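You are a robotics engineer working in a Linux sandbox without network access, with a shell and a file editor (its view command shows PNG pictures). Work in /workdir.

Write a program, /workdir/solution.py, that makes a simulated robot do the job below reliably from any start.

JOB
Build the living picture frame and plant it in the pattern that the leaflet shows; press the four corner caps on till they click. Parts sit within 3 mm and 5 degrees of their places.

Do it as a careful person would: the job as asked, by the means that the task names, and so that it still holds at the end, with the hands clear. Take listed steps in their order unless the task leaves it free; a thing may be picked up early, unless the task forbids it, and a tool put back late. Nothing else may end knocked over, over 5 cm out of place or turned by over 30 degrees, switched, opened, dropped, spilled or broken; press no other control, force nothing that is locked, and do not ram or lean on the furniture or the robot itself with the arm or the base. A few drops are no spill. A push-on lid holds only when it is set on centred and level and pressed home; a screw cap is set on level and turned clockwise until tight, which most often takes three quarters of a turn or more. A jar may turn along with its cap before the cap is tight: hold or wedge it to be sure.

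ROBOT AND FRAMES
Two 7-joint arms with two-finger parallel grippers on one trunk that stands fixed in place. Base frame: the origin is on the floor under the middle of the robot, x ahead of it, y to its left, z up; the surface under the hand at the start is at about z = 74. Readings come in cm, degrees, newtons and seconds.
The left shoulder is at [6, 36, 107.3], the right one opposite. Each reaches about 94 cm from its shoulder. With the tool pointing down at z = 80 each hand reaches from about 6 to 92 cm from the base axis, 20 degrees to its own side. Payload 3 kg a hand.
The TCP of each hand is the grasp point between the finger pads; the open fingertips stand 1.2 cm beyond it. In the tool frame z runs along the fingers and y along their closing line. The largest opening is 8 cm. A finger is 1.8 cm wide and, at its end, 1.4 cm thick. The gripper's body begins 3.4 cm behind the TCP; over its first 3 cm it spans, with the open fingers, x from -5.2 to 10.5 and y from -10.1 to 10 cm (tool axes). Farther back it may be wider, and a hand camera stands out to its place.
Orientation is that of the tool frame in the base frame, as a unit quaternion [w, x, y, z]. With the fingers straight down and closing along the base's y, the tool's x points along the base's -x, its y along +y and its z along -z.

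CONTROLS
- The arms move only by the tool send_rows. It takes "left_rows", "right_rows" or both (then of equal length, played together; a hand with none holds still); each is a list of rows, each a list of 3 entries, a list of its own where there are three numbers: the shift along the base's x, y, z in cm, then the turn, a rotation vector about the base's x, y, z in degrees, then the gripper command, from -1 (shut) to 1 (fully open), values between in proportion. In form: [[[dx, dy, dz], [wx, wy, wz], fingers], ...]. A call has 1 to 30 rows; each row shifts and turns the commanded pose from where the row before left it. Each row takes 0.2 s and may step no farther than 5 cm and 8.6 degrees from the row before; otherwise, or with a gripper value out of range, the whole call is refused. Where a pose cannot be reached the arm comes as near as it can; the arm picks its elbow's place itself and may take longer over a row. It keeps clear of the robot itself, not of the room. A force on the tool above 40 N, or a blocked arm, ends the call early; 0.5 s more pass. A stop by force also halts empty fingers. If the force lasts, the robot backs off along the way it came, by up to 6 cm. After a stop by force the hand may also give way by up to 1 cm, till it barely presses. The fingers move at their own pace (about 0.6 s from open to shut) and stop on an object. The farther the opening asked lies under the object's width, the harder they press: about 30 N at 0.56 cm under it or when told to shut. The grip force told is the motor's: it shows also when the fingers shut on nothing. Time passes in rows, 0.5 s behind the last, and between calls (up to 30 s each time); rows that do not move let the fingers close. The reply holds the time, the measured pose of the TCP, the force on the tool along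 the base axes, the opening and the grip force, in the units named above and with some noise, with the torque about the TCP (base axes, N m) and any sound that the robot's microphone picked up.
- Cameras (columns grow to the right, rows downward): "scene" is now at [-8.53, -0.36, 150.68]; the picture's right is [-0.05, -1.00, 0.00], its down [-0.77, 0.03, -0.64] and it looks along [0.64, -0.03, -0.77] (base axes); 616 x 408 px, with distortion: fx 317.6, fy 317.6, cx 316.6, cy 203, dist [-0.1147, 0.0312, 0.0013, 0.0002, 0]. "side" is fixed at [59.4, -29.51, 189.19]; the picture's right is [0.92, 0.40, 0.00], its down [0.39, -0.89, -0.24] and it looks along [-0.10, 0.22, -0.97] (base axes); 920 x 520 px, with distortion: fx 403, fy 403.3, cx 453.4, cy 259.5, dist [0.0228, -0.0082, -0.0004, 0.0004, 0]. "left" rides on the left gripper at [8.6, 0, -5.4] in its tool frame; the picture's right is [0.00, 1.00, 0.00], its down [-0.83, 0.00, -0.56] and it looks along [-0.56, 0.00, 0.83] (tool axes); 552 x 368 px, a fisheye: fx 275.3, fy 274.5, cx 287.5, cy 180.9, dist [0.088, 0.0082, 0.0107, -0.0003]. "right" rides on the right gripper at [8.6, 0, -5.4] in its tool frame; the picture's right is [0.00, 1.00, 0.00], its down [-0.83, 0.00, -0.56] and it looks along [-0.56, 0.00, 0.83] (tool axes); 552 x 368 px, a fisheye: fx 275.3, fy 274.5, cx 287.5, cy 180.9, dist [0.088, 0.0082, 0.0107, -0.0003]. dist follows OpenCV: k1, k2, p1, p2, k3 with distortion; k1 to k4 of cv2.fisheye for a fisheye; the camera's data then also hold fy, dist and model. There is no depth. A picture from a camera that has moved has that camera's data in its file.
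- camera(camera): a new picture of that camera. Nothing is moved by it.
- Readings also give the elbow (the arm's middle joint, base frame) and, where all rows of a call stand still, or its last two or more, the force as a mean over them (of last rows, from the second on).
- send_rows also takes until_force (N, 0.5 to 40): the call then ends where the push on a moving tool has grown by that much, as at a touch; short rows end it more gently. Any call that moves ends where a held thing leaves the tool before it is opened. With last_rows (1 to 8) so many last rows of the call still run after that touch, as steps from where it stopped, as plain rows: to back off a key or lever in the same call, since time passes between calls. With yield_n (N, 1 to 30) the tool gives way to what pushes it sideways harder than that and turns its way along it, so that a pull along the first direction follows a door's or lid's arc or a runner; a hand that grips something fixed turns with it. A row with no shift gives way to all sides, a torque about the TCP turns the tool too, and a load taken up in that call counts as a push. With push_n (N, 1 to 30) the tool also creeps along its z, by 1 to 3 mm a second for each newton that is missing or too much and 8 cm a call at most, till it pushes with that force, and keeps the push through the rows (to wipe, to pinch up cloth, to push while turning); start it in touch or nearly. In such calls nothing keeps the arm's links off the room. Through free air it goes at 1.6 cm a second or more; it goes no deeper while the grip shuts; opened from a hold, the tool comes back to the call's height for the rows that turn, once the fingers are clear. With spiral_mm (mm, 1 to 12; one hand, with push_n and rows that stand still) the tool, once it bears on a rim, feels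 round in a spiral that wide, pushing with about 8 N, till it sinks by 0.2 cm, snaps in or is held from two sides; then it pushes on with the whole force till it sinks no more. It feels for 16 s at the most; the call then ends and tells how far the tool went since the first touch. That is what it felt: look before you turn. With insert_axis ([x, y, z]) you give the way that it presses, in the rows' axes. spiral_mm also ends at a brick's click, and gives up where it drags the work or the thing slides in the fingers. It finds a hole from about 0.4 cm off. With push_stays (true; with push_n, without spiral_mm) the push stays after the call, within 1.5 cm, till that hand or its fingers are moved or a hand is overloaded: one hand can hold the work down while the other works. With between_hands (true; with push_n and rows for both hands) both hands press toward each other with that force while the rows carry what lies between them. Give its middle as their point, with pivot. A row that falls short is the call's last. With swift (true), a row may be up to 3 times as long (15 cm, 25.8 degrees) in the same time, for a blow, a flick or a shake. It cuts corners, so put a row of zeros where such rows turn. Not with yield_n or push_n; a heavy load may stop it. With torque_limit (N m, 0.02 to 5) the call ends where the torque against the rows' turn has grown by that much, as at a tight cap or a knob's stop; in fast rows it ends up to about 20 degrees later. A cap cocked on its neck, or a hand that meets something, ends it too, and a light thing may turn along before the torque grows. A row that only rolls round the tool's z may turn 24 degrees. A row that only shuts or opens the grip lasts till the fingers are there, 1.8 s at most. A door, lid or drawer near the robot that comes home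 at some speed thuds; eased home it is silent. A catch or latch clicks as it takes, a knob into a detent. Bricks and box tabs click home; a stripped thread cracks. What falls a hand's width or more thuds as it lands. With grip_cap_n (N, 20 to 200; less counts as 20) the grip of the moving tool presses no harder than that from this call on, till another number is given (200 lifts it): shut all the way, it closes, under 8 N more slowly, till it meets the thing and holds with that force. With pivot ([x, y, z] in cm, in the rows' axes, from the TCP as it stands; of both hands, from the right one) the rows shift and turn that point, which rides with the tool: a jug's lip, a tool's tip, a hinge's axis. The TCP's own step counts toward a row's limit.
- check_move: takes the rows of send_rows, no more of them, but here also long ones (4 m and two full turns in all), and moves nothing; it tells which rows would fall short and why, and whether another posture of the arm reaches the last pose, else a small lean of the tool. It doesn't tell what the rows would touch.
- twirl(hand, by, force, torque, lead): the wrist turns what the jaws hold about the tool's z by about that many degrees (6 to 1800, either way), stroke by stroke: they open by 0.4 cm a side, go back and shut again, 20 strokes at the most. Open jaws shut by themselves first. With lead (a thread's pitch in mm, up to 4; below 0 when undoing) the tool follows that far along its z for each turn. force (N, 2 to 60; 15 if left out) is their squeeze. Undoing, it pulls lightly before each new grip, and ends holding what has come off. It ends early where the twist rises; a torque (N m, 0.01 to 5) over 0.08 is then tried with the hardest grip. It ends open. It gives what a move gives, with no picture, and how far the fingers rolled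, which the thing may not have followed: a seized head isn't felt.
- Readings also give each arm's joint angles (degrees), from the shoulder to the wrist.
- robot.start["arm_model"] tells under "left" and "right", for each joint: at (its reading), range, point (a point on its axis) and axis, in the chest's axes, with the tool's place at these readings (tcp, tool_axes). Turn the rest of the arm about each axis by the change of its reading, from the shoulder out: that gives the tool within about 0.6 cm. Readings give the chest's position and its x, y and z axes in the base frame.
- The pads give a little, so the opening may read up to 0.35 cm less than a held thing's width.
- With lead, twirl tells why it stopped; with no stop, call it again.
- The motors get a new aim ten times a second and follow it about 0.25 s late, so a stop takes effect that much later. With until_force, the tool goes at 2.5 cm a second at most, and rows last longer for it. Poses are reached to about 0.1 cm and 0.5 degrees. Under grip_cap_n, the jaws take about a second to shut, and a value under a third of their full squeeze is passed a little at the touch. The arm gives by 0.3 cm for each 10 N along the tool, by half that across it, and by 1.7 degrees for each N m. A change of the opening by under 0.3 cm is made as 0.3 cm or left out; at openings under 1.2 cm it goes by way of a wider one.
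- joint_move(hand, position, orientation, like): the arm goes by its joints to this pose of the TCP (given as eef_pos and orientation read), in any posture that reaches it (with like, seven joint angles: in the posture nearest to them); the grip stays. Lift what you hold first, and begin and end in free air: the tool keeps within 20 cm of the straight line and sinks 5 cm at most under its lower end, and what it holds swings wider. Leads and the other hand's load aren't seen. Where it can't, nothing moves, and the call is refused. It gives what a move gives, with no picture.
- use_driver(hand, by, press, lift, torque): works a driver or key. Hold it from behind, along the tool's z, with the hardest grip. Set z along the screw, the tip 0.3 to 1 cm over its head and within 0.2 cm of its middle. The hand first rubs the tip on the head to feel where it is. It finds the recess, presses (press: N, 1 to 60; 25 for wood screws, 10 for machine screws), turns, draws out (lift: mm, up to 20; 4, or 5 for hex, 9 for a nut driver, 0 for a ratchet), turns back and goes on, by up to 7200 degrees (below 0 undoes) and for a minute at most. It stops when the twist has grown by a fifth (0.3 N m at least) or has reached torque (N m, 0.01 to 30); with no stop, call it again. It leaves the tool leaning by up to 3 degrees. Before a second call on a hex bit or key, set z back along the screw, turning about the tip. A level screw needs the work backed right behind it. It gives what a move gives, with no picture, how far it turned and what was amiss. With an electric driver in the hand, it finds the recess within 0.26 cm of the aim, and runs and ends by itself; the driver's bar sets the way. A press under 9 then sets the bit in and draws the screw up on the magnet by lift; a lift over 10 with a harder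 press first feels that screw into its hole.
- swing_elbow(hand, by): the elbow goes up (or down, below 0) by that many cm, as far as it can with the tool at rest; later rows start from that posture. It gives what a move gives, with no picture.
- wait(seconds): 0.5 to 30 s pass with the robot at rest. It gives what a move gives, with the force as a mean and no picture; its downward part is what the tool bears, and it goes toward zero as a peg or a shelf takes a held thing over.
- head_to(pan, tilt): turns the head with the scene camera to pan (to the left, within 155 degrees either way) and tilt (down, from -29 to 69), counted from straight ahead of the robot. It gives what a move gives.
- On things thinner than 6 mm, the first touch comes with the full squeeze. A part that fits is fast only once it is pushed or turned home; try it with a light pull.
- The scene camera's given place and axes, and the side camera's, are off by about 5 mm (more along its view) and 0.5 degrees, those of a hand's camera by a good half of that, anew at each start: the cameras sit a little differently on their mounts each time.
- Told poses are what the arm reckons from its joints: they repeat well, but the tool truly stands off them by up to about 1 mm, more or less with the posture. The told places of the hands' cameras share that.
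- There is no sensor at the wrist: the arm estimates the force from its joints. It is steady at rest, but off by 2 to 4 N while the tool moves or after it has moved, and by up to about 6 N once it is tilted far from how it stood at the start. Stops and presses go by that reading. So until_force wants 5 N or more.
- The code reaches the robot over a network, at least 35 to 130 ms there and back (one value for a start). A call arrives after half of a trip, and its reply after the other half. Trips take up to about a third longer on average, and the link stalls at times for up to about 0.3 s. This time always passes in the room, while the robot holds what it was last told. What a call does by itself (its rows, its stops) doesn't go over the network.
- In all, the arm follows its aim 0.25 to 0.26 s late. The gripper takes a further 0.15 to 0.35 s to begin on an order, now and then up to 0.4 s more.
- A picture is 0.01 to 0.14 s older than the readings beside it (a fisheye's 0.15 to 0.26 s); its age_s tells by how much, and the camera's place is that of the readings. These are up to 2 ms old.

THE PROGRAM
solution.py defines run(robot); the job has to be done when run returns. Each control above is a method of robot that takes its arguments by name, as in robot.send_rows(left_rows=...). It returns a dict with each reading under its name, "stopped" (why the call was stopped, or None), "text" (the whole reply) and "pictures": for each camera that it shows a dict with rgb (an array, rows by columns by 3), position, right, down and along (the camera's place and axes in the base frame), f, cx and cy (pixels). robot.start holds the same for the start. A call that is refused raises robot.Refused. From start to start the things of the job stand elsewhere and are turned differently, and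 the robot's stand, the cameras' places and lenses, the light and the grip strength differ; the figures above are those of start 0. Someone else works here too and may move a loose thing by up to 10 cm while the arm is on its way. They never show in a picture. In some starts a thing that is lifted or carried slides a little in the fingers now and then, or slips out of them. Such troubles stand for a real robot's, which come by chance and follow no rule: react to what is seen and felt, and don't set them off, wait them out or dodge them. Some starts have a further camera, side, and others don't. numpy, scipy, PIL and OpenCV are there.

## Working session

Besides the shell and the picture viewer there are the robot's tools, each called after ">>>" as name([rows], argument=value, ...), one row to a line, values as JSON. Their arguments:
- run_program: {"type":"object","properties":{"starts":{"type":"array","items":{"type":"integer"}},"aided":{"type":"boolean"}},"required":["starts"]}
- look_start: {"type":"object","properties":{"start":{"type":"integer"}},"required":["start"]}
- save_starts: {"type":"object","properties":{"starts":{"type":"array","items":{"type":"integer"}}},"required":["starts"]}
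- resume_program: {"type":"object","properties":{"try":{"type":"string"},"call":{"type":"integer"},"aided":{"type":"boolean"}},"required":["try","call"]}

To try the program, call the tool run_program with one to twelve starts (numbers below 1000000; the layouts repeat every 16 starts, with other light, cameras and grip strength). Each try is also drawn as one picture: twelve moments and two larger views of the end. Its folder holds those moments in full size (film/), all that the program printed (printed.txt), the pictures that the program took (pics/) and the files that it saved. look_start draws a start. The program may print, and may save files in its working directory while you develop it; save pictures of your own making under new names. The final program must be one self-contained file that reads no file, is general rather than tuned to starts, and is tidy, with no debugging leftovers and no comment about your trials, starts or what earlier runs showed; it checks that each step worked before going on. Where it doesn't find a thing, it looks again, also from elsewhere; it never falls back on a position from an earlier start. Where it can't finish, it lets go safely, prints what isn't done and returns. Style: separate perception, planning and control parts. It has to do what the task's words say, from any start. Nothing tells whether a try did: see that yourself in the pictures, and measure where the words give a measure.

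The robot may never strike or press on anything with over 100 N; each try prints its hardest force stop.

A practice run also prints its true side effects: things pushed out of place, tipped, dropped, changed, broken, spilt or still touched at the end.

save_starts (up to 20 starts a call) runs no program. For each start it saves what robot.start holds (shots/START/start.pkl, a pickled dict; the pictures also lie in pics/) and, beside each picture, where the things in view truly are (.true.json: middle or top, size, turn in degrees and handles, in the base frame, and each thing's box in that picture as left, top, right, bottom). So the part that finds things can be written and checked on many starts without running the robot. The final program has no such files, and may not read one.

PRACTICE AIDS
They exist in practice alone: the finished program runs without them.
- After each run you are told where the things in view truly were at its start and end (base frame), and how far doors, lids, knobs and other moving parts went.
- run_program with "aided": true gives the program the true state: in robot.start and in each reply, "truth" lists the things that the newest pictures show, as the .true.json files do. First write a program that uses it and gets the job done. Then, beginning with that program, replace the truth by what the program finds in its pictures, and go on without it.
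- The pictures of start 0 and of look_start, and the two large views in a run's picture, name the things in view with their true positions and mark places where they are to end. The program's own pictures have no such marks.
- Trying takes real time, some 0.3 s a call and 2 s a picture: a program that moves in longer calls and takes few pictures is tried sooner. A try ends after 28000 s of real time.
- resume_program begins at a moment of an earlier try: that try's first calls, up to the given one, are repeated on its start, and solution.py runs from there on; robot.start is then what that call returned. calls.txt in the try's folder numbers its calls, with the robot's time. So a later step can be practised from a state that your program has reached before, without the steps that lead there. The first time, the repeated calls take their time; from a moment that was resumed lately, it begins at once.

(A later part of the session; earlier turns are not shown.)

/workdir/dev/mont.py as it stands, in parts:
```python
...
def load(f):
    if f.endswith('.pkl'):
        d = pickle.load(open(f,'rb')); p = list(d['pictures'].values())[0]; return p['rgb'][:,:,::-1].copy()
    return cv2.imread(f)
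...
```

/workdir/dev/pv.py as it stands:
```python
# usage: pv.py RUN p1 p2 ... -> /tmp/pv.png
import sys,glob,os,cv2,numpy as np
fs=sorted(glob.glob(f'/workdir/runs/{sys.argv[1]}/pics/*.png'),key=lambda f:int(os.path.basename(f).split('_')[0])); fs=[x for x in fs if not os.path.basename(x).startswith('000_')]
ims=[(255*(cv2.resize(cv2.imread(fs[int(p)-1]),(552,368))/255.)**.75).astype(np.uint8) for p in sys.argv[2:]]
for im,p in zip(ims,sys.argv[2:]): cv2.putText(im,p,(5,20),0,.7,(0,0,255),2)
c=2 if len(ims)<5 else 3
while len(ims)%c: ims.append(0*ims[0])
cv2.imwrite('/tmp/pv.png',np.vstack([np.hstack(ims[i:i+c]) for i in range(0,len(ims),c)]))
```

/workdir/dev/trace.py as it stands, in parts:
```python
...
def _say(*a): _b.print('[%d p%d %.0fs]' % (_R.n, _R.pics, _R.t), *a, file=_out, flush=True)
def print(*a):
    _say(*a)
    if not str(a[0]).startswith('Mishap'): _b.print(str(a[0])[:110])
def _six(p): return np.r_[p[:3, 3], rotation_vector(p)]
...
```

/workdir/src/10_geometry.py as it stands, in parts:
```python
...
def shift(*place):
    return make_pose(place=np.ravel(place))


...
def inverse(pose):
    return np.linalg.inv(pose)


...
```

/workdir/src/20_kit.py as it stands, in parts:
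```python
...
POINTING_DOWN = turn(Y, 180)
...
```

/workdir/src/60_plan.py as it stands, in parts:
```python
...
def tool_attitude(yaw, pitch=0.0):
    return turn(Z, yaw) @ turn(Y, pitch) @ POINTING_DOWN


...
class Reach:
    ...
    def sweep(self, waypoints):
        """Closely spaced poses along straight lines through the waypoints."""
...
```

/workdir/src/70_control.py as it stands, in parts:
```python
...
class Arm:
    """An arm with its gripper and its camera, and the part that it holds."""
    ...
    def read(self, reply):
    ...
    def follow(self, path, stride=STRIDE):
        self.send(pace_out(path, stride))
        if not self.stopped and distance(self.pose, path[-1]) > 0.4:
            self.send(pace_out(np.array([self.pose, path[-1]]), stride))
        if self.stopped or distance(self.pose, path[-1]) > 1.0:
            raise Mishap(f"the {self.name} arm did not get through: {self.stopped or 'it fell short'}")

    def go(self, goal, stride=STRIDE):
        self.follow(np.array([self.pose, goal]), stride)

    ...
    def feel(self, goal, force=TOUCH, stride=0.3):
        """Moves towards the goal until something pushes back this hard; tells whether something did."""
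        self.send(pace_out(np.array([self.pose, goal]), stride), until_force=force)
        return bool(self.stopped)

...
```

```bash
cd /workdir; cat src/80_job.py; cat dev/trace.py dev/lg.py dev/tr.sh dev/judge.py
```

```text
# ======================================================================
# The job
# ======================================================================

TRIES_PER_SLOT = 10
# Where each hand looks on its own side of the board: x, y outwards, the yaw outwards and the pitch.
SURVEY = ((-13, 25, 0, 20), (-12, 43, 40, 15), (3, 43, -30, 15), (21, 42, 0, 5), (20, 30, -25, 0), (4, 26, 45, 10))


class Unfinished(Exception):
    """The job cannot be taken any further."""


def find_board(robot):
    """The board's rough pose, from the head's camera; the head turns while it is not in sight."""
    picture = robot.start["pictures"]["scene"]
    for pan, tilt in ((0, 45), (15, 55), (-15, 55), (0, 35), (None, None)):
        if (board := spot_board(View(picture, Eye()))) is not None:
            return board
        if pan is not None:
            robot.head_to(pan=pan, tilt=tilt)
            picture = robot.camera(camera="scene")["pictures"]["scene"]
    raise Unfinished("the base board is not to be seen")


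class Job:
    def __init__(self, robot):
        self.arms = [Arm(robot, "left"), Arm(robot, "right")]
        self.bench = Bench(find_board(robot))
        self.scene = Scene(self.bench)
        self.hands = Hands(self.arms, self.scene)
        self.doubts = []        # places that need a new look

    # ---------------------------------------------------------------- getting to know the place

    def measure_board(self, arm):
        """Finds the board exactly with this hand, by sight and by touch; gives its pose and the pictures."""
        views = []
        for start in (0, 25, -25):
            views += self.hands.look_around(arm, self.bench.board[:3, 3], 25, start)
            if views and (board := calibrate_on_board(self.bench.board, views)) is not None:
                self.bench.site = self.bench.board = board
                if (level := self.hands.touch_board(arm, board)) is not None:
                    board = calibrate_on_board(raised(board, level - board[2, 3]), views, level_known=True)
                    if board is not None:
                        self.bench.site = self.bench.board = board
                        return board, views
        raise Unfinished(f"the {arm.name} hand cannot make out the base board")

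    def read_leaflet(self, arm):
        for x, y, z, span, yaw in ((17, -14, 4, 22, 0), (18, -12, 5, 27, 10), (22, 0, 11, 34, 0), (18, 12, 5, 26, 0)):
            for view in self.hands.look_at(arm, carry(self.bench.site, np.array([x, y, z])), span, yaw, -10):
                if pattern := read_pattern(self.bench.leaflet, view):
                    return pattern
        raise Unfinished("the leaflet's pattern cannot be read")

    def survey_side(self, arm, turned=0):
        side = arm.reach.side
        return [view for x, y, yaw, pitch in SURVEY for view in self.hands.look_at(
            arm, carry(self.bench.site, np.array([x, side * y, 0])), 29, side * (yaw + turned), pitch)]

    def search_side(self, arm, views):
        corners = carry(self.bench.site, np.array([(-25, arm.reach.side * y, 0) for y in (-15, 59)]))[:, :2]
        self.scene.search(views, corners.min(0), corners.max(0) + (58, 0))

    def prepare(self):
        left, right = self.arms
        boards, views = {}, {}
        for arm in self.arms:
            boards[arm], views[arm] = self.measure_board(arm)
            views[arm] += self.survey_side(arm)
        left.bias = (boards[left] - boards[right])[:3, 3]
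        self.scene.adopt(self.read_leaflet(right))
        self.bench.mat = measure_mat(self.bench.site, views[left] + views[right])
        for arm in (right, left):
            self.search_side(arm, views[arm])
        self.search_everywhere(30)
        for part in self.scene.parts:
            if part.kind in (LONG_DIVIDER, SHORT_DIVIDER) and part.tilt < 10:
                self.bench.add_stand(part)

    def search_near(self, place, turned=0):
        """Looks again at the parts round a place, and for missing ones there."""
        target = np.r_[place[:2], self.bench.level]
        arm = self.hands.nearest(target)
        views = self.hands.look_around(arm, target, 26, turned)
        if len(views) > 1:
            if distance(shift(target), self.bench.board) < 16:
                board = self.scene.board_among(views, self.hands.board_for(arm))
                self.scene.move_board(self.bench.board if board is None else shift(-arm.bias) @ board)
            self.scene.search(views, target[:2] - 19, target[:2] + 19)

    def search_everywhere(self, turned):
        """Looks over the whole bench as long as a part is missing."""
        for arm in self.arms if self.scene.missing(PLUG) else self.arms[::-1]:
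            if any(map(self.scene.missing, KINDS)):
                views = self.survey_side(arm, turned) + self.hands.look_around(arm, self.bench.board[:3, 3], 28, turned)
                self.search_side(arm, views)

    # ---------------------------------------------------------------- building

    def transfer(self, plan, wary):
        hands, last = self.hands, plan.legs[-1]
        goal_on_board = inverse(self.bench.board) @ last.goal
        hands.pick(plan.legs[0], plan.part, wary)
        if len(plan.legs) > 1:
            hands.hand_over(*plan.legs, plan.part)
        if plan.slot:
            hands.put_in(last.arm, plan.slot, goal_on_board)
        else:
            hands.set_down(last.arm, last.goal)
            self.doubt(plan.part.place, plan.part)

    def press(self, plan):
        plan.slot.presses += 1
        if self.hands.press(plan) and plan.slot.part:
            plan.slot.clicked = True
        else:
            plan.slot.part = None
            self.doubt(plan.part.place, plan.part)

    def doubt(self, place, part=None):
        """Notes a place for a new look, and that a part's pose is no longer known."""
        self.scene.forget(part)
        if place is not None and all(np.linalg.norm((place - other)[:2]) > 5 for other in self.doubts):
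            self.doubts.append(place)

    def free_hand(self, arm):
        """Takes a hand up out of the way, and lays down what it still holds."""
        if not arm.load and arm.opening < arm.width + 0.3:
            arm.set_opening(min(arm.width + 0.9, 8.0))
        low = self.bench.level + CARRY_LEVEL - arm.body.moved(arm.pose).corners()[..., 2].min()
        if low > 1:
            self.hands.back_off(arm, low)
        if part := arm.load:
            self.hands.park(self.hands.other(arm))
            self.hands.set_down(arm, plan_lay_down(self.scene, arm))
            self.doubt(part.place, part)

    def take_stock(self, turned):
        """Frees the hands and clears up what is in doubt."""
        for arm in sorted(self.arms, key=lambda arm: bool(arm.load)):
            self.free_hand(arm)
        if self.doubts:
            while self.doubts:
                self.search_near(self.doubts.pop(), turned)
            self.search_everywhere(turned)

    def advance(self):
        """Gets one more slot done, getting over mishaps on the way."""
        slots, wary = self.scene.open_slots, True
        for attempt in range(TRIES_PER_SLOT):
            turned = (0, 20, -20, 35)[attempt // 2 % 4]
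            try:
                if attempt:
                    self.take_stock(turned)
                if not any(slot.done for slot in slots):
                    plan = plan_next(self.scene, self.arms)
                    if isinstance(plan, Transfer):
                        self.transfer(plan, wary)
                    elif plan:
                        self.press(plan)
                    else:
                        self.doubt_parts_for(slots)
            except Mishap as mishap:
                print(f"Mishap: {mishap}.")
                self.doubt(mishap.place, mishap.lost)
                wary = wary and not isinstance(mishap, Stranger)
            else:
                if any(slot.done for slot in slots):
                    return
        raise Unfinished(f"no way was found to put in the {slots[0]}")

    def doubt_parts_for(self, slots):
        """With no plan for these slots, their parts may lie otherwise than thought."""
        self.doubt(self.bench.board[:3, 3])
        for part in self.scene.loose:
            if any(slot.takes(part) for slot in slots):
                self.doubt(part.place, part)

    def build(self):
        while self.scene.open_slots:
            self.advance()

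    def withdraw(self):
        for arm, step in itertools.product(self.arms * 2, (self.free_hand, self.hands.park)):
            try:
                step(arm)
            except Mishap as mishap:
                print(f"Mishap: {mishap}.")


def run(robot):
    job = None
    try:
        job = Job(robot)
        job.prepare()
        job.build()
        print("The frame is built and planted.")
    except (Unfinished, Mishap, robot.Refused) as reason:
        undone = [str(slot) for slot in job.scene.slots if not slot.done] if job else []
        print(f"Stopped, because {reason}. Not in place: {'; '.join(undone) or 'any of the parts'}.")
    if job:
        job.withdraw()
# ---- development tracer (never part of the final file)
import pickle as _pickle, time as _time, resource as _resource, traceback as _traceback
np.set_printoptions(precision=2, suppress=True, linewidth=200)
class _Logged:
    def __init__(s, robot):
        s.r, s.start, s.Refused, s.n, s.pics, s.t, s.truth = robot, robot.start, robot.Refused, 0, 0, 0.0, None
        s.f = open('log.pkl', 'wb') if 'REPLAY' not in globals() else None
        s.dump(('start', {}, robot.start))
    def dump(s, e):
        r = {k: v for k, v in e[2].items() if k != 'text'}; r['text'] = '\n'.join(l for l in e[2].get('text', '').splitlines() if 'heard' in l or e[0] == 'check_move')
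        if 'pictures' in r: r['pictures'] = {c: {k: v for k, v in p.items() if k != 'rgb'} for c, p in r['pictures'].items()}
        if s.f: _pickle.dump((e[0], e[1], r), s.f); s.f.flush()
    def __getattr__(s, name):
        def call(**kw):
            r = getattr(s.r, name)(**kw); s.n += 1; s.pics += name == 'camera'; s.t = r.get('time', s.t)
            if name == 'camera': s.truth = r.get('truth')
            s.dump((name, kw, r))
            if 'spiral_mm' in kw: _say('  spiral', r.get('stopped'), [l for l in r['text'].splitlines() if not l.startswith(('left_', 'right_', 'chest', 'head', 'time'))])
            heard = [l for l in r.get('text', '').splitlines() if 'heard' in l]
            if heard or (r.get('stopped') and 'as much as was asked' not in r['stopped']): _say('!!', heard, r.get('stopped'))
            return r
        return call
_R = None; _J = None
import builtins as _b, sys as _sys
_out = open('trace.txt', 'w') if 'REPLAY' not in globals() else _sys.stdout
def _say(*a): _b.print('[%d p%d %.0fs]' % (_R.n, _R.pics, _R.t), *a, file=_out, flush=True)
def print(*a):
    _say(*a)
    if not str(a[0]).startswith('Mishap'): _b.print(str(a[0])[:110])
def _six(p): return np.r_[p[:3, 3], rotation_vector(p)]
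class _P(_pickle.Pickler):
    def persistent_id(s, o):
        if isinstance(o, type) and o in (Scene, Bench, Part, Slot, Boxes): return ('class', o.__name__)
        if isinstance(o, Kind): return ('kind', o.name)
        if isinstance(o, View): return ('view', o.pic, o.args, o.eye.correction.tolist(), o.eye.mat_colour.tolist())
_snaps = open('snaps.pkl', 'wb')
def _keep(name, *a):
    import io; b = io.BytesIO(); _P(b).dump(a); _pickle.dump((name, _R.n, _R.pics, b.getvalue()), _snaps); _snaps.flush()
def _wrap(owner, name, before=None, after=None):
    get, put = (owner.get, owner.__setitem__) if isinstance(owner, dict) else (lambda n: getattr(owner, n), lambda n, v: setattr(owner, n, v))
    f = get(name)
    def g(*a, **k):
        t = _time.process_time(); b = before(*a, **k) if before else None
        r = f(*a, **k)
        if after: after(r, b, _time.process_time() - t, *a, **k)
        return r
    put(name, g)
def _leg(l, part):
    a, b, r = l.tool_at(part), l.goal @ l.grasp, l.arm.reach
    return f'{l.arm.name[0]} c{l.cost:.1f} o{l.opening:.1f} k{l.skew:.0f} g{l.grasp[:3,3].round(1).tolist()} yaw {r.yaw_and_roll(a)[0]:.0f}>{r.yaw_and_roll(b)[0]:.0f} tilt {angle_between(a[:3,2],-Z):.0f}>{angle_between(b[:3,2],-Z):.0f}'
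def _part(p): return f'{p.plant} {p.kind.name} {p.place.round(1).tolist()} t{p.tilt:.0f}'.strip()
_G = globals()
_wrap(_G, 'calibrate_on_board', after=lambda r, b, t, g, v, **k: _say('cal', None if r is None else _six(r), _six(v[0].eye.correction), len(v)))
_wrap(_G, 'measure_mat', after=lambda r, *a: _say('mat', r))
_wrap(_G, 'read_pattern', after=lambda r, *a: _say('pattern', r))
def _plan(r): return [None] if r is None else [_part(r.part), '->', r.slot, *([_leg(l, r.part) for l in r.legs] if isinstance(r, Transfer) else ['PRESS'])]
_wrap(_G, 'plan_next', after=lambda r, b, t, *a: _say('PLAN %.1fs' % t, *_plan(r)))
_wrap(_G, 'plan_next', lambda s, arms: _keep('plan', s))
def _tag(v, b, t, a): v.pic, v.args = _R.pics, (a.pose[:3, 3].tolist(), a.width)
_wrap(Arm, 'look', after=_tag)
for _n in ('search', 'track', 'track_held', 'board_in', 'board_among', 'examine', 'stranger_near'): _wrap(Scene, _n, lambda *a, _n=_n: _keep(_n, *a))
_wrap(Scene, 'board_among', after=lambda r, b, t, s, v, bd: _say('  among %.1fs' % t, None if r is None else _six(inverse(bd) @ r)[[0, 1, 5]]))
_wrap(_G, 'soil_share', after=lambda r, *a: _say('  soil %.2f' % r))
_wrap(Scene, 'search', lambda s, *a: list(s.parts), lambda r, b, t, s, *a: _say('search %.1fs' % t, 'dropped', [_part(p) for p in b if p not in s.parts], 'new', [_part(p) for p in s.parts if p not in b], 'missing', [k.name for k in KINDS if s.missing(k)], 'MB', _resource.getrusage(0).ru_maxrss // 1024))
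_wrap(Scene, 'track', lambda s, p, *a: p.pose, lambda r, b, t, s, p, v, *a: _say('  track', r, _six(inverse(b) @ p.pose), 'sup %.2f' % support(p.kind, p.pose, [v], s.blockers(p), True)))
_wrap(Scene, 'track_held', lambda s, p, *a: p.pose, lambda r, b, t, s, p, v: _say('  held', _six(inverse(v.tool) @ p.pose @ inverse(b) @ v.tool), 'sup %.2f' % support(p.kind, p.pose, [v], expected=True)))
_wrap(Scene, 'board_in', after=lambda r, b, t, s, v, bd, u=Boxes(): _say('  board', None if r is None else _six(inverse(bd) @ r)[[0, 1, 5]], '%.2f' % support(s.assembly, bd if r is None else r, v, u + boxes_of(p for p in s.parts if p in s.loose or not p.kind.is_slat).grown(.25), True), _six(inverse(s.bench.site) @ s.bench.board)[[0, 1, 5]]))
_wrap(Scene, 'examine', after=lambda r, b, t, s, slot, p, v, bd: _say('  examine', r, len(v), (p.pose - bd @ slot.pose)[:3, 3], np.array(slot.misfit(bd, p.pose))))
_wrap(Arm, 'take_hold', after=lambda r, b, t, a, p, w: _say('  hold %.2f' % a.width))
_wrap(Hands, 'line_up', after=lambda r, b, t, h, a, *x: _say('  lined', (a.load.pose - r)[:2, 3], rotation_vector(a.load.pose @ inverse(r))))
_wrap(Hands, 'lower_into', after=lambda r, b, t, h, a, g, *x, **k: _say('  rise %.2f' % a.rise_over(g), (a.load.pose - g)[:2, 3], 'F', a.force))
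_wrap(Arm, 'unwind', after=lambda r, b, t, a, g: _say('  unwind', a.name, a.wound))
_wrap(Hands, 'touch_board', after=lambda r, *a: _say('touch', r))
_run = run
def run(robot):
    global _R
    _R = _Logged(robot)
    try:
        _run(_R)
        if 'truth' in robot.start: _R.camera(camera='scene')
    except Exception as e:
        _say(_traceback.format_exc()); _b.print('CRASH', repr(e)[:150])
    finally: _say('END cpu %.0f' % _time.process_time(), 'MB', _resource.getrusage(0).ru_maxrss // 1024)
import sys; sys.path.insert(0,'/workdir/dev')
import pickle, glob, numpy as np
from scipy.spatial.transform import Rotation
np.set_printoptions(precision=2, suppress=True, linewidth=200)
run=glob.glob(f'/workdir/runs/{sys.argv[1]}')[-1]; a,b=int(sys.argv[2]),int(sys.argv[3]); h=sys.argv[4] if len(sys.argv)>4 else 'right'
f=open(run+'/log.pkl','rb'); L=[]
while True:
    try: L.append(pickle.load(f))
    except EOFError: break
for n in range(a,min(b+1,len(L))):
    name,kw,r=L[n]
    if h+'_eef_pos' not in r: print(n,name); continue
    rows=kw.get(h+'_rows'); s=np.sum([x[0] for x in rows],0) if rows else ''
    R=Rotation.from_quat(np.roll(r[h+'_orientation'],-1))*Rotation.from_euler('y',180,degrees=True).inv()
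    extra=(np.array(r[h+'_joint angles']).round(), np.array(r[h+'_elbow']).round()) if len(sys.argv)>5 else ('F',np.array(r[h+'_ft_force']),'w',r[h+'_grip_width'])
    print(n,name[:4],'%.1f'%r['time'],s,np.array(r[h+'_eef_pos']),R.as_rotvec(degrees=True).round(1),*extra,(r.get('stopped') or '')[:20],r.get('text','')[:20])
#!/bin/bash
# usage: tr.sh run from_call to_call [width]
awk -v a=$2 -v b=$3 '{n=substr($1,2)+0; if(n>=a&&n<=b) print}' /workdir/runs/$1/trace.txt | sed -e 's/of the board//; s/the commanded pose.*//; s/  */ /g; s/-0\. /0 /g; s/0\. /0 /g; s/ p\([0-9]*\) [0-9]*s\]/ p\1]/' | cut -c1-${4:-150}
# usage: judge.py prefix... ; aided runs only: misfit of every part against the frame's own pose
import sys; sys.path.insert(0,'/workdir/dev')
import pickle, glob, numpy as np
np.set_printoptions(precision=2, suppress=True, linewidth=200)
def log(run):
    f=open(run+'/log.pkl','rb'); L=[]
    while True:
        try: L.append(pickle.load(f))
        except EOFError: return L
for run in sorted(sum((glob.glob(f'/workdir/runs/{a}*') for a in sys.argv[1:]),[])):
    L=log(run); T=L[-1][2].get('truth')
    if not T: print(run[14:],'no truth'); continue
    T=T['things'] if isinstance(T,dict) else T
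    if len(sys.argv)==2 and 'start' in sys.argv[1]: print(T[0])
    by=lambda n:[t for t in T if n in t['name']]
    sides=by('frame side'); c=np.mean([t['centre'] for t in sides],0); yaw=np.mean([(t['yaw']+45)%90-45 for t in by('long frame')])
    R=np.array([[np.cos(np.radians(yaw)),np.sin(np.radians(yaw))],[-np.sin(np.radians(yaw)),np.cos(np.radians(yaw))]])
    out=[]; worst=0
    for n,spots,z in (('long frame',[(6.4,0),(-6.4,0)],78.1),('short frame',[(0,12.2),(0,-12.2)],78.1),('long div',[(0,0)],77.6),('short div',[(0,0),(0,5.8),(0,-5.8)],77.8),('plug',[(x,y) for x in (2.9,-2.9) for y in (8.7,2.9,-2.9,-8.7)],79.0)):
        e=[]
        for t in by(n):
            p=R@(np.array(t['centre'])-c)[:2]; d=min((p-s for s in np.array(spots)),key=np.linalg.norm)
            e.append((np.linalg.norm(d),t['centre'][2]-z,abs((t['yaw']-yaw+45)%90-45),t['tilt']))
        e=np.array(e).reshape(-1,4); out.append(f"{n}({len(e)}) "+(' '.join('%.2f'%v for v in np.abs(e).max(0)) if len(e) else ''))
    print(run[14:],'%.0fs'%(L[-2][2].get('time',0)),'|'.join(out))
```

```bash
cd /workdir; dev/tr.sh 015_start14 100 175 170 | tail -25; python3 dev/lg.py 015_start14 160 175 right j; python3 dev/lg.py 015_start14 164 170 right; ls runs/015_start14 runs/015_start14/film
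```

```text
[126 p27] rise 4.12 [0 0.01] F [ 0.7 0.1 -1.7]
[128 p28] held [ 0 0 -0.01 -0.06 -0.1 -0.04] sup 0.83
[130 p28] rise 0.04 [-0.13 -0.03] F [ 1.1 -0.6 -1. ]
[136 p29] board [-0.04 0 -0.07] 0.87 [ 0.07 0 0.13]
[136 p29] examine True 1 [ 0 -0.07 0 ] [0.07 0.2 ]
[136 p29] PLAN 0.4s short side [68.2, -34.5, 76.9] t0 -> short side at x 0.0, y 12.3 r c1.0 o4.2 k0 g[1.6, -0.0, 0.9] yaw 90>0 tilt 10>10
[139 p30] track True [ 0.01 0.02 -0.01 -0.01 -0.03 -0.01] sup 0.95
[144 p30] hold 1.98
[150 p31] held [-0.08 -0.01 0 0.02 0.08 -0.03] sup 0.71
[150 p31] board [-0.03 -0.05 -0.05] 0.75 [ 0.03 -0.01 0.06]
[154 p31] lined [-0.01 0.01] [-0.04 0.01 0.13]
[155 p31] rise 2.27 [0.03 0.02] F [ 0 -0.7 -0.6]
[157 p32] held [0 0 0 -0.01 0.13 -0.01] sup 0.77
[159 p32] rise 0.01 [0.04 0.14] F [ 0.3 -1.3 -0.2]
[165 p33] board [ 0.02 0.02 0 ] 0.83 [ 0.01 -0.06 0.01]
[165 p33] examine True 1 [ 0 0.04 -0.01] [0.04 0.24]
[165 p33] PLAN 1.6s short side [65.5, -47.9, 75.0] t90 -> short side at x 0.0, y -12.3 r c11.2 o5.3 k0 g[-5.7, 0.5, 0.0] yaw 9>94 tilt 10>46 l c0.0 o4.2 k0 g[3.7, -0.0, 0
[166 p33] !! [] stopped in row 23 (right hand): the force on the tool passed its limit at 40 N (the readings are from after the stop); 
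[166 p33] Mishap: the right arm did not get through: stopped in row 23 (right hand): the force on the tool passed its limit at 40 N (the readings are from after the stop)
[168 p33] PLAN 1.6s short side [65.5, -47.9, 75.0] t90 -> short side at x 0.0, y -12.3 r c11.2 o5.3 k0 g[-5.7, 0.5, 0.0] yaw 9>94 tilt 10>46 l c0.0 o4.2 k0 g[3.7, -0.0, 0
[169 p33] !! [] stopped in row 3 (right hand): the force on the tool passed its limit at 40 N (the readings are from after the stop); 
[169 p33] Mishap: the right arm did not get through: stopped in row 3 (right hand): the force on the tool passed its limit at 40 N (the readings are from after the stop);
[172 p33] PLAN 1.7s short side [65.5, -47.9, 75.0] t90 -> short side at x 0.0, y -12.3 r c11.2 o5.3 k0 g[-5.7, 0.5, 0.0] yaw 9>94 tilt 10>46 l c0.0 o4.2 k0 g[3.7, -0.0, 0
[173 p33] !! [] stopped in row 2 (right hand): the force on the tool passed its limit at 40 N (the readings are from after the stop); 
[173 p33] Mishap: the right arm did not get through: stopped in row 2 (right hand): the force on the tool passed its limit at 40 N (the readings are from after the stop);
160 send 243.2 [0.   0.   0.15] [65.43 12.8  79.05] [ 0.  -9.8  0. ] [40. 58. -0. 73. -9. 42. 47.] [ 30. -16. 117.]  
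161 send 244.6 [0. 0. 0.] [65.43 12.92 79.16] [ 0.  -9.8  0. ] [40. 58. -0. 73. -9. 42. 47.] [ 30. -16. 117.]  
162 wait 245.7  [65.43 12.9  79.14] [ 0.  -9.8  0. ] [40. 58. -0. 73. -9. 42. 47.] [ 30. -16. 117.]  
163 send 247.5 [0.  0.  6.5] [65.44 12.91 85.66] [ 0.  -9.8  0. ] [40. 51.  0. 75. -9. 47. 46.] [ 29. -17. 121.]  
164 wait 248.6  [65.44 12.92 85.64] [ 0.  -9.8  0. ] [40. 51.  0. 75. -9. 47. 46.] [ 29. -17. 121.]  
165 camera
166 send 255.5 [ -6.71 -61.87  -3.72] [ 58.74 -48.87  85.19] [  0.6 -10.1   9.1] [-20.  18.   6. 135.   7.  18. -30.] [ 23. -41. 135.] stopped in row 23 (r 
167 send 256.3  [ 58.74 -48.86  85.19] [  0.7 -10.1   9.1] [-20.  18.   6. 135.   7.  18. -30.] [ 23. -41. 135.]  
168 send 257.2 [0. 0. 0.] [ 58.74 -48.86  85.19] [  0.7 -10.1   9.1] [-20.  18.   6. 135.   7.  18. -30.] [ 23. -41. 135.]  
169 send 260.1 [-0.01 -0.09 -3.27] [ 58.72 -48.83  82.5 ] [  0.5 -10.    9.1] [-19.  22.   5. 135.   7.  14. -30.] [ 25. -42. 134.] stopped in row 3 (ri 
170 send 260.9  [ 58.73 -48.83  82.48] [  0.5 -10.    9.1] [-19.  22.   6. 135.   7.  14. -30.] [ 25. -42. 134.]  
171 send 262.0 [0. 0. 0.] [ 58.73 -48.83  82.49] [  0.5 -10.    9.1] [-19.  22.   6. 135.   7.  14. -30.] [ 25. -42. 134.]  
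172 send 263.2 [0.   0.   1.79] [ 58.74 -48.84  84.3 ] [  0.5 -10.1   9.1] [-19.  19.   5. 135.   7.  16. -30.] [ 24. -41. 134.]  
173 send 266.1 [-0.01 -0.11 -2.38] [ 58.7  -48.82  82.13] [ 0.7 -9.5  9.1] [-19.  23.   5. 134.   7.  14. -30.] [ 25. -42. 133.] stopped in row 2 (ri 
174 send 266.8  [ 58.7  -48.81  82.13] [ 0.8 -9.5  9.1] [-19.  23.   6. 134.   7.  14. -30.] [ 25. -42. 133.]  
175 send 267.9 [0. 0. 0.] [ 58.7  -48.81  82.13] [ 0.8 -9.5  9.1] [-19.  23.   6. 134.   7.  14. -30.] [ 25. -42. 133.]  
164 wait 248.6  [65.44 12.92 85.64] [ 0.  -9.8  0. ] F [ 0.3 -0.3 -0.2] w 2.97  
165 camera
166 send 255.5 [ -6.71 -61.87  -3.72] [ 58.74 -48.87  85.19] [  0.6 -10.1   9.1] F [ 0.7  1.9 -0.6] w 5.28 stopped in row 23 (r 
167 send 256.3  [ 58.74 -48.86  85.19] [  0.7 -10.1   9.1] F [ 0.7  0.8 -1.1] w 5.28  
168 send 257.2 [0. 0. 0.] [ 58.74 -48.86  85.19] [  0.7 -10.1   9.1] F [ 0.7  0.4 -1.3] w 6.18  
169 send 260.1 [-0.01 -0.09 -3.27] [ 58.72 -48.83  82.5 ] [  0.5 -10.    9.1] F [ 0.1  0.4 -1.2] w 5.28 stopped in row 3 (ri 
170 send 260.9  [ 58.73 -48.83  82.48] [  0.5 -10.    9.1] F [ 0.   1.  -1.8] w 5.28  
runs/015_start14:
calls.txt
film
film.png
log.pkl
pics
printed.txt
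snaps.pkl
solution.py
trace.txt

runs/015_start14/film:
00_0s.png
01_18s.png
02_38s.png
03_63s.png
04_81s.png
05_101s.png
06_146s.png
07_173s.png
08_202s.png
09_256s.png
10_299s.png
11_317s.png
```

View /workdir/runs/015_start14/film/09_256s.png

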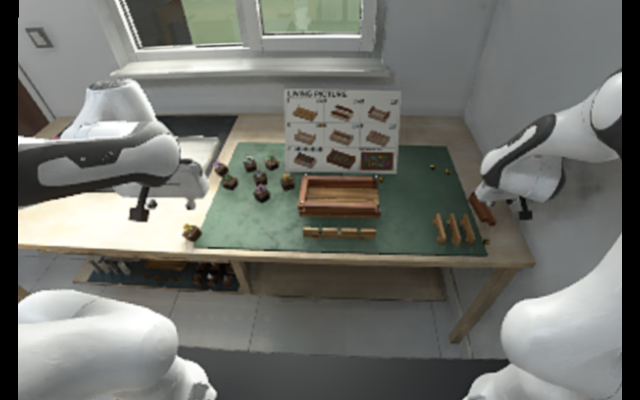

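```bash
cd /workdir; cat runs/015_start14/printed.txt | cut -c1-250 | tail -20; python3 - <<'E'
import sys; sys.path.insert(0,'dev')
import pickle
f=open('runs/015_start14/log.pkl','rb'); L=[]
while True:
    try: L.append(pickle.load(f))
    except EOFError: break
for n in (166,169,173): print(L[n][2]['stopped'])
print(L[0][2]['arm_model']['right'])
E
```

```text
Stopped, because no way was found to put in the short side at x 0.0, y -12.3 of the board. Not in place: short
stopped in row 23 (right hand): the force on the tool passed its limit at 40 N (the readings are from after the stop); the commanded pose is now the measured one
stopped in row 3 (right hand): the force on the tool passed its limit at 40 N (the readings are from after the stop); the commanded pose is now the measured one
stopped in row 2 (right hand): the force on the tool passed its limit at 40 N (the readings are from after the stop); the commanded pose is now the measured one
{'at': [9.47, -9.15, 5.63, 129.17, 1.03, 59.98, 14.53], 'range': [[-164.0, 164.0], [-99.0, 99.0], [-164.0, 164.0], [6.0, 174.0], [-164.0, 164.0], [-33.0, 179.0], [-209.0, 119.0]], 'point': [[6.0, -36.0, 0.0], [6.0, -36.0, 0.0], [1.04, -36.83, 31.2], [8.9, -34.69, 32.5], [45.04, -25.19, 20.41], [45.04, -25.19, 20.41], [53.55, -22.98, 9.71]], 'axis': [[0.0, 0.0, 1.0], [-0.1645, 0.9864, 0.0], [-0.1569, -0.0262, 0.9873], [-0.2593, 0.9657, -0.0156], [0.8379, 0.2169, -0.5009], [-0.2507, 0.9681, -0.0001], [-0.0005, -0.0002, -1.0]], 'slides': [False, False, False, False, False, False, False], 'tcp': [53.55, -22.98, -0.29], 'tool_axes': [[-1.0, 0.0002, 0.0005], [0.0002, 1.0, -0.0002], [-0.0005, -0.0002, -1.0]]}
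```

```bash
cd /workdir; python3 dev/lg.py 015_start14 176 200 right; cat dev/ex6.py | head -50; cat dev/build.py; sed -n 160,170p runs/015_start14/calls.txt | cut -c1-200; python3 - <<'E'
import pickle
f=open('runs/015_start14/log.pkl','rb'); L=[]
while True:
    try: L.append(pickle.load(f))
    except EOFError: break
for n in (166,169,173): print(L[n][2]['right_moment'], len(L[n][1]['right_rows']))
E
```

```text
176 send 269.1 [0.   0.   2.12] [ 58.75 -48.81  84.19] [ 0.8 -9.5  9.1] F [-0.1 -1.1  0.1] w 6.18  
177 send 272.0 [-0.02 -0.14 -2.27] [ 58.77 -48.83  82.61] [ 0.6 -9.5  9.1] F [0.8 1.2 0.8] w 5.28 stopped in row 2 (ri 
178 send 272.7  [ 58.76 -48.82  82.62] [ 0.7 -9.5  9.1] F [0.7 0.8 0.4] w 5.28  
179 send 273.9 [0. 0. 0.] [ 58.76 -48.82  82.62] [ 0.7 -9.5  9.1] F [ 0.9 -0.2  0. ] w 6.18  
180 send 275.0 [0.   0.   1.63] [ 58.76 -48.84  84.21] [ 0.7 -9.5  9.1] F [ 0.  -0.8 -1.3] w 6.18  
181 send 277.7 [-0.03 -0.11 -2.29] [ 58.73 -48.88  83.48] [ 0.1 -9.4  8.8] F [ 0.1 -0.3 -0.2] w 6.0 stopped in row 2 (ri 
182 send 278.4  [ 58.74 -48.84  83.47] [ 0.3 -9.4  9. ] F [ 0.5 -0.1 -0.9] w 6.0  
183 send 279.4 [0. 0. 0.] [ 58.74 -48.85  83.47] [ 0.3 -9.4  9. ] F [ 0.4 -0.1 -0.9] w 6.9  
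184 send 282.1 [-0.01 -0.1  -1.55] [ 58.71 -48.82  81.86] [ 0.5 -9.9  9.3] F [ 0.3  2.5 -0.5] w 5.28  
185 wait 283.2  [ 58.73 -48.82  81.87] [  0.5 -10.    9.3] F [-0.1  3.4  0.4] w 5.28  
186 camera
187 send 284.4 [ 0.15 -0.08 -0.75] [ 58.93 -48.84  81.27] [ 0.3 -9.9  9.1] F [-0.3  2.6  0.1] w 5.28 stopped in row 1 (ri 
188 send 285.1  [ 58.92 -48.83  81.28] [ 0.3 -9.9  9.2] F [ 0.2  1.7 -0.2] w 5.28  
189 send 286.1 [0. 0. 0.] [ 58.9  -48.85  81.18] [ 0.3 -9.9  9.1] F [ 0.3 -0.1 -0.8] w 6.18  
190 send 287.4 [0.   0.   3.11] [ 58.96 -48.83  84.35] [ 0.3 -9.9  9.2] F [ 0.6 -0.2  0.1] w 6.18  
191 send 290.2 [-0.22 -0.09 -2.45] [ 58.84 -48.85  82.91] [ 0.3 -9.9  9.2] F [ 1.1  1.6 -1.2] w 7.2 stopped in row 2 (ri 
192 send 291.5  [ 58.89 -48.85  83.01] [ 0.6 -9.8  9.1] F [ 0.4  0.2 -1.2] w 6.18  
193 send 292.4 [0. 0. 0.] [ 58.89 -48.85  83.01] [ 0.6 -9.8  9.1] F [ 0.2 -0.2 -1.3] w 7.98  
194 send 293.3 [0.   0.   1.26] [ 58.81 -48.82  84.19] [ 0.7 -9.8  9.1] F [ 0.8 -1.  -1.1] w 7.98  
195 send 296.2 [-0.07 -0.1  -2.29] [ 58.84 -48.85  82.94] [-0.  -9.8  8.8] F [ 0.6  0.1 -2. ] w 7.11 stopped in row 2 (ri 
196 send 296.9  [ 58.87 -48.81  82.97] [ 0.1 -9.8  9. ] F [ 0.3 -0.3 -2. ] w 7.11  
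197 send 298.1 [0. 0. 0.] [ 58.87 -48.8   82.97] [ 0.1 -9.9  9. ] F [ 0.3 -0.3 -2. ] w 8.01  
198 send 299.2 [0.   0.   1.34] [ 58.87 -48.83  84.31] [ 0.1 -9.8  9. ] F [ 0.9  0.7 -0.5] w 8.01  
199 send 301.9 [-0.13 -0.09 -2.41] [ 58.83 -48.85  83.56] [ 0.2 -9.8  9. ] F [ 1.3  0.  -0.9] w 5.31 stopped in row 2 (ri 
200 send 302.6  [ 58.84 -48.86  83.59] [ 0.3 -9.8  9. ] F [ 1.8  0.6 -1.5] w 5.31  
def _shallow(cap, h, pitch, yaw=0):
    A = tool_attitude(yaw, -pitch); corner = A[:3, :3] @ np.array([0.8, 0, 1.2])
    low = A[:3, :3] @ np.array([0.9, 0, 1.2])
    place = np.r_[cap.place[:2] - A[:2, :3] @ np.array([0.65, 0, 1.2]), cap.place[2] - 0.76 + h - low[2]]
    return make_pose(A[:3, :3], place)
_normal = _run
def _run(robot):
    if np.linalg.norm(find_board(robot)[:2, 3] - (72, .5)) > 3.5: return _normal(robot)
    job = Job(robot); job.prepare(); H, arm, sc = job.hands, job.arms[1], job.scene
    caps = sorted([p for p in sc.parts if p.kind is CAP], key=lambda p: p.place[2])
    _say([_six(c.pose) for c in caps], job.bench.mat)
    near = min([c for c in caps if c.place[2] > 75.3], key=lambda c: c.place[0])
    far = max([c for c in caps if c.place[2] < 75.3], key=lambda c: c.place[0])
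    for cap, h in ((far, 1.02), (near, 1.05), (near, 1.15), (near, 1.25), (near, 1.35)):
        try:
            H.travel(arm, drawn_back(_shallow(cap, h, 30)), 3.2); v = arm.look(); sc.track(cap, v)
            tool = _shallow(cap, h, 30); _say('strain', arm.reach.strain(tool), _six(cap.pose))
            arm.go(drawn_back(tool, 5.7)); arm.feel(drawn_back(tool, .6), stride=.5); t = arm.feel(tool)
            _say('h', h, 'touched', t, (arm.pose - tool)[:3, 3]); arm.set_opening(0.0); arm.settle(); _say('width', arm.width, arm.force)
            p = arm.pose; arm.go(raised(p, 1.0), .4); arm.look(); _say('width up', arm.width)
            if cap is far: p = shift(0, -2, 0) @ p; arm.go(raised(p, 1.0), .5)
            arm.feel(raised(p, -.05)); arm.set_opening(3.2); arm.go(drawn_back(arm.pose), 1.6); arm.look()
        except Mishap as m: _say(m)
import glob, sys
def source(extra=()):
    return '\n\n'.join(open(f).read() for f in sorted(glob.glob('/workdir/src/*.py')) + list(extra))
if __name__ == '__main__':
    s = source(sys.argv[1:]); compile(s, 'solution.py', 'exec'); open('/workdir/solution.py', 'w').write(s); print(len(s.splitlines()), 'lines')
160 243.2 s send_rows
161 244.6 s send_rows
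162 245.7 s wait
163 247.5 s send_rows
164 248.6 s wait
165 248.7 s camera
166 255.5 s send_rows
167 256.3 s send_rows
168 257.2 s send_rows
169 260.1 s send_rows
170 260.9 s send_rows
[-0.07, 0.06, 0.0] 23
[-0.03, -0.09, 0.11] 3
[-0.08, -0.09, 0.08] 2
```

```bash
cd /workdir; cat > dev/fk.py <<'E'
import pickle, numpy as np, glob, sys
from scipy.spatial.transform import Rotation as R
np.set_printoptions(precision=1, suppress=True, linewidth=200)
def log(run):
    f=open(run+'/log.pkl','rb'); L=[]
    while True:
        try: L.append(pickle.load(f))
        except EOFError: return L
def fk(start,h,q):
    m=start['arm_model'][h]; T=np.eye(4); T[:3,3]=start['chest position']; P=[];A=[]
    for p,a,d in zip(m['point'],m['axis'],np.array(q)-m['at']):
        P.append(T[:3,:3]@p+T[:3,3]); A.append(T[:3,:3]@a)
        M=np.eye(4); M[:3,:3]=R.from_rotvec(np.array(a)/np.linalg.norm(a)*d,degrees=True).as_matrix(); M[:3,3]=p-M[:3,:3]@p; T=T@M
    return np.array(P),np.array(A),T[:3,:3]@m['tcp']+T[:3,3]
if __name__=='__main__':
    L=log('/workdir/runs/015_start14')
    for n in (166,169,173,184,185,187):
        P,A,t=fk(L[0][2],'right',L[n][2]['right_joint angles']); print(n,'elbow',P[3],A[3],'wrist',P[4],A[5].round(2).tolist(),'j7',P[6],t)
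E
python3 dev/fk.py; python3 - <<'E'
import sys; sys.path.insert(0,'/workdir/dev')
from fk import *
B={0:(57,-4.5),1:(57,5.5),2:(62,5.5),3:(57,.5),4:(57,5.5),5:(62,5.5),6:(67,5.5),7:(67,-9.5),8:(62,.5),9:(72,.5),10:(52,-9.5),11:(57,.5),12:(67,-4.5),13:(52,.5),14:(67,.5),15:(72,-9.5)}
for run in sorted(glob.glob('/workdir/runs/01[0-9]*')):
    L=log(run); s=int(run.split('start')[1])%16; best=[]
    for n,(k,kw,r) in enumerate(L):
        if 'right_joint angles' in r:
            P,A,t=fk(L[0][2],'right',r['right_joint angles'])
            ax=A[5]; rad=5.5*np.sqrt(1-ax[1]**2)
            tool=R.from_quat(np.roll(r['right_orientation'],-1)).as_matrix(); p=np.array(r['right_eef_pos'])
            palm=min((p+tool@np.array([x,y,z]))[1] for x in (-3,3) for y in (-10.3,10.3) for z in (-4,-11))
            best.append((min((P[4]-13*ax)[1],(P[4]+13*ax)[1])-rad-B[s][1],P[3][1]-B[s][1],palm-B[s][1],n))
    b=np.array(best); print(run[14:],b[b[:,0].argmin()],b[b[:,1].argmin()],b[b[:,2].argmin()])
E
```

```text
166 elbow [ 22.9 -41.1 134.8] [0.2 1.  0. ] wrist [ 47.  -46.3 104.2] [0.35, 0.93, 0.08] j7 [ 57.  -49.1  95.1] [ 58.7 -48.9  85.2]
169 elbow [ 24.7 -41.7 133.5] [0.2 1.  0. ] wrist [ 47.  -46.2 101.5] [0.35, 0.93, 0.08] j7 [ 57.  -49.1  92.3] [ 58.7 -48.8  82.5]
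173 elbow [ 24.9 -41.8 133.3] [0.2 1.  0. ] wrist [ 47.2 -46.2 101.2] [0.35, 0.93, 0.08] j7 [ 57.  -49.1  91.9] [ 58.7 -48.8  82.1]
184 elbow [ 25.1 -41.8 133.2] [0.2 1.  0. ] wrist [ 47.1 -46.2 101. ] [0.35, 0.93, 0.08] j7 [ 57.  -49.1  91.8] [ 58.8 -48.9  81.9]
185 elbow [ 25.  -41.8 133.2] [0.2 1.  0. ] wrist [ 47.1 -46.1 101. ] [0.35, 0.93, 0.08] j7 [ 57.1 -49.   91.8] [ 58.8 -48.7  81.9]
187 elbow [ 25.6 -41.9 132.8] [0.2 1.  0. ] wrist [ 47.3 -46.1 100.3] [0.34, 0.94, 0.08] j7 [ 57.2 -49.   91.2] [ 58.9 -48.8  81.3]Traceback (most recent call last):
  File "<stdin>", line 5, in <module>
  File "/workdir/dev/fk.py", line 5, in log
    f=open(run+'/log.pkl','rb'); L=[]
FileNotFoundError: [Errno 2] No such file or directory: '/workdir/runs/010_start0/log.pkl'
```

```bash
cd /workdir; python3 - <<'E'
import sys,os; sys.path.insert(0,'/workdir/dev')
from fk import *
B={0:(57,-4.5),1:(57,5.5),2:(62,5.5),3:(57,.5),4:(57,5.5),5:(62,5.5),6:(67,5.5),7:(67,-9.5),8:(62,.5),9:(72,.5),10:(52,-9.5),11:(57,.5),12:(67,-4.5),13:(52,.5),14:(67,.5),15:(72,-9.5)}
for run in sorted(glob.glob('/workdir/runs/01[0-9]*')):
    if not os.path.exists(run+'/log.pkl'): continue
    L=log(run); s=int(run.split('start')[1])%16; best=[]
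    for n,(k,kw,r) in enumerate(L):
        if 'right_joint angles' in r:
            P,A,t=fk(L[0][2],'right',r['right_joint angles'])
            ax=A[5]; rad=5.5*np.sqrt(1-ax[1]**2)
            tool=R.from_quat(np.roll(r['right_orientation'],-1)).as_matrix(); p=np.array(r['right_eef_pos'])
            palm=min((p+tool@np.array([x,y,z]))[1] for x in (-3,3) for y in (-10.3,10.3) for z in (-4,-11))
            best.append((min((P[4]-13*ax)[1],(P[4]+13*ax)[1])-rad-B[s][1],P[3][1]-B[s][1],palm-B[s][1],n))
    b=np.array(best); print(run[14:],b[b[:,0].argmin()],b[b[:,1].argmin()],b[b[:,2].argmin()])
E
ls shots | head -30; python3 dev/pv.py 015_start14 34 >/dev/null
```

```text
011_start0 [-56.2 -33.9 -52.9  58. ] [-47.7 -40.9 -41.9 267. ] [-55.4 -33.5 -55.  179. ]
011_start1 [-57.7 -42.6 -53.   59. ] [-56.6 -47.3 -51.8 400. ] [-56.7 -41.8 -54.6 184. ]
011_start10 [-55.5 -28.8 -52.9  58. ] [-37.5 -29.4 -30.4 469. ] [-53.8 -29.1 -54.1  61. ]
011_start12 [  nan -31.4 -41.8   1. ] [-48.  -41.7 -41.8 612. ] [-54.6 -34.6 -54.2  62. ]
011_start4 [  nan -41.2 -51.6 236. ] [-55.4 -46.5 -50.5 393. ] [-57.3 -41.7 -55.3 132. ]
011_start7 [-55.5 -29.7 -52.9  59. ] [-44.  -41.6 -36.7 458. ] [-53.8 -30.7 -54.1  63. ]
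013_start15 [-56.2 -32.2 -53.  446. ] [-54.9 -35.  -54.4 449. ] [-54.9 -35.  -54.4 449. ]
013_start2 [-57.5 -42.3 -53.   61. ] [-38.5 -48.2 -25.8 205. ] [-47.6 -17.2 -54.6 295. ]
013_start3 [-60.1 -40.  -58.4 161. ] [-47.8 -48.4 -33.8 175. ] [-60.1 -40.3 -58.4 160. ]
015_start0 [  nan -25.4 -34.5 250. ] [-48.4 -38.1 -43.9 445. ] [-55.  -33.3 -55.  203. ]
015_start14 [  nan -37.6 -48.7   1. ] [-53.7 -43.3 -41.5 142. ] [-60.8 -41.6 -60.3 167. ]
015_start15 [-56.  -32.2 -55.2 264. ] [-55.8 -32.5 -55.2 265. ] [-56.  -32.2 -55.2 264. ]
015_start3 [-60.1 -39.9 -58.5 162. ] [-60.  -40.3 -58.5 167. ] [-60.1 -39.8 -58.5 171. ]
015_start9 [  nan -37.9 -48.8   1. ] [-60.4 -43.  -58.6  96. ] [-60.5 -42.5 -58.7  92. ]
0
1
10
11
12
13
14
15
2
3
4
5
6
7
8
9<stdin>:10: RuntimeWarning: invalid value encountered in sqrt
```

View /workdir/runs/015_start14/film.png

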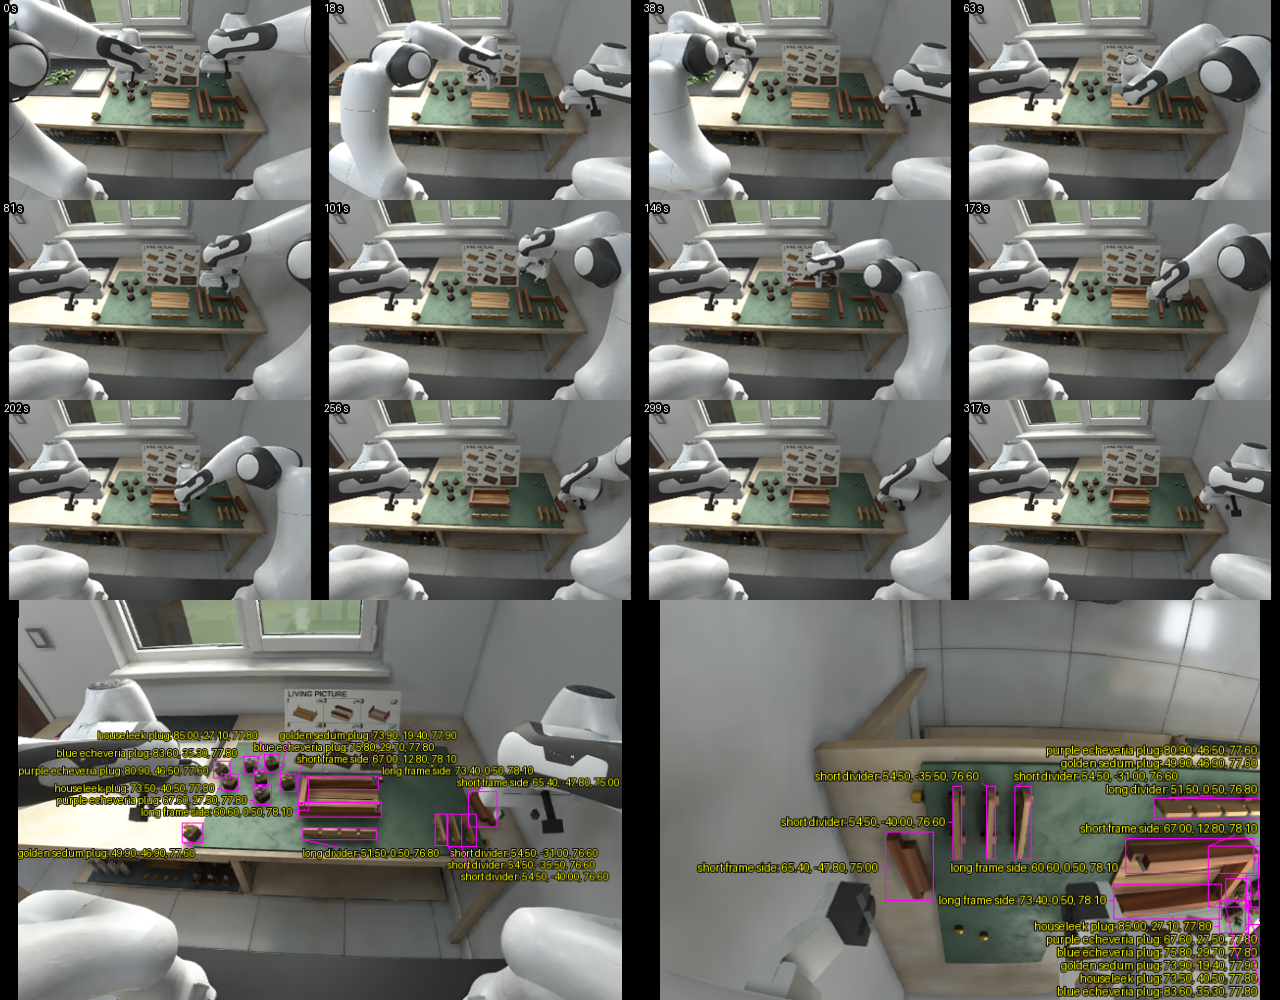

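```bash
cd /workdir; python3 - <<'E'
import sys,os; sys.path.insert(0,'/workdir/dev')
from fk import *
np.set_printoptions(precision=2)
L=log('runs/015_start14')
for n in (164,168,183,184,185,187,188,189): print(n,L[n][2]['right_ft_force'],L[n][2]['right_moment'])
E
cat > dev/ex7.py <<'E'
def _run(robot):
    arm = Arm(robot, 'right')
    def rep(tag):
        r = robot.wait(seconds=1.5); arm.read(r); _say(tag, _six(arm.pose @ inverse(POINTING_DOWN)), arm.force, r['right_moment'], r['right_joint angles'])
    def to(p): arm.follow(arm.reach.sweep([arm.pose, p]))
    for yaw, x, z in ((0, 70, 92), (90, 70, 92), (9, 58.7, 86)):
        to(shift(x, -42, z) @ tool_attitude(yaw, -10 if yaw == 9 else 0)); rep('free')
        _say('touch', arm.feel(shift(0, -16, 0) @ arm.pose, 10, stride=0.3)); rep('wall')
        arm.go(shift(0, 5, 0) @ arm.pose, 1.0)
E
python3 dev/build.py dev/trace.py dev/ex7.py
```

```text
164 [0.3, -0.3, -0.2] [-0.07, 0.01, -0.1]
168 [0.7, 0.4, -1.3] [0.1, 0.05, 0.02]
183 [0.4, -0.1, -0.9] [0.05, 0.12, 0.05]
184 [0.3, 2.5, -0.5] [-0.07, -0.02, 0.09]
185 [-0.1, 3.4, 0.4] [-0.26, -0.04, 0.04]
187 [-0.3, 2.6, 0.1] [-0.29, -0.14, 0.06]
188 [0.2, 1.7, -0.2] [-0.2, -0.11, 0.11]
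189 [0.3, -0.1, -0.8] [-0.04, -0.09, 0.12]
2355 lines
```

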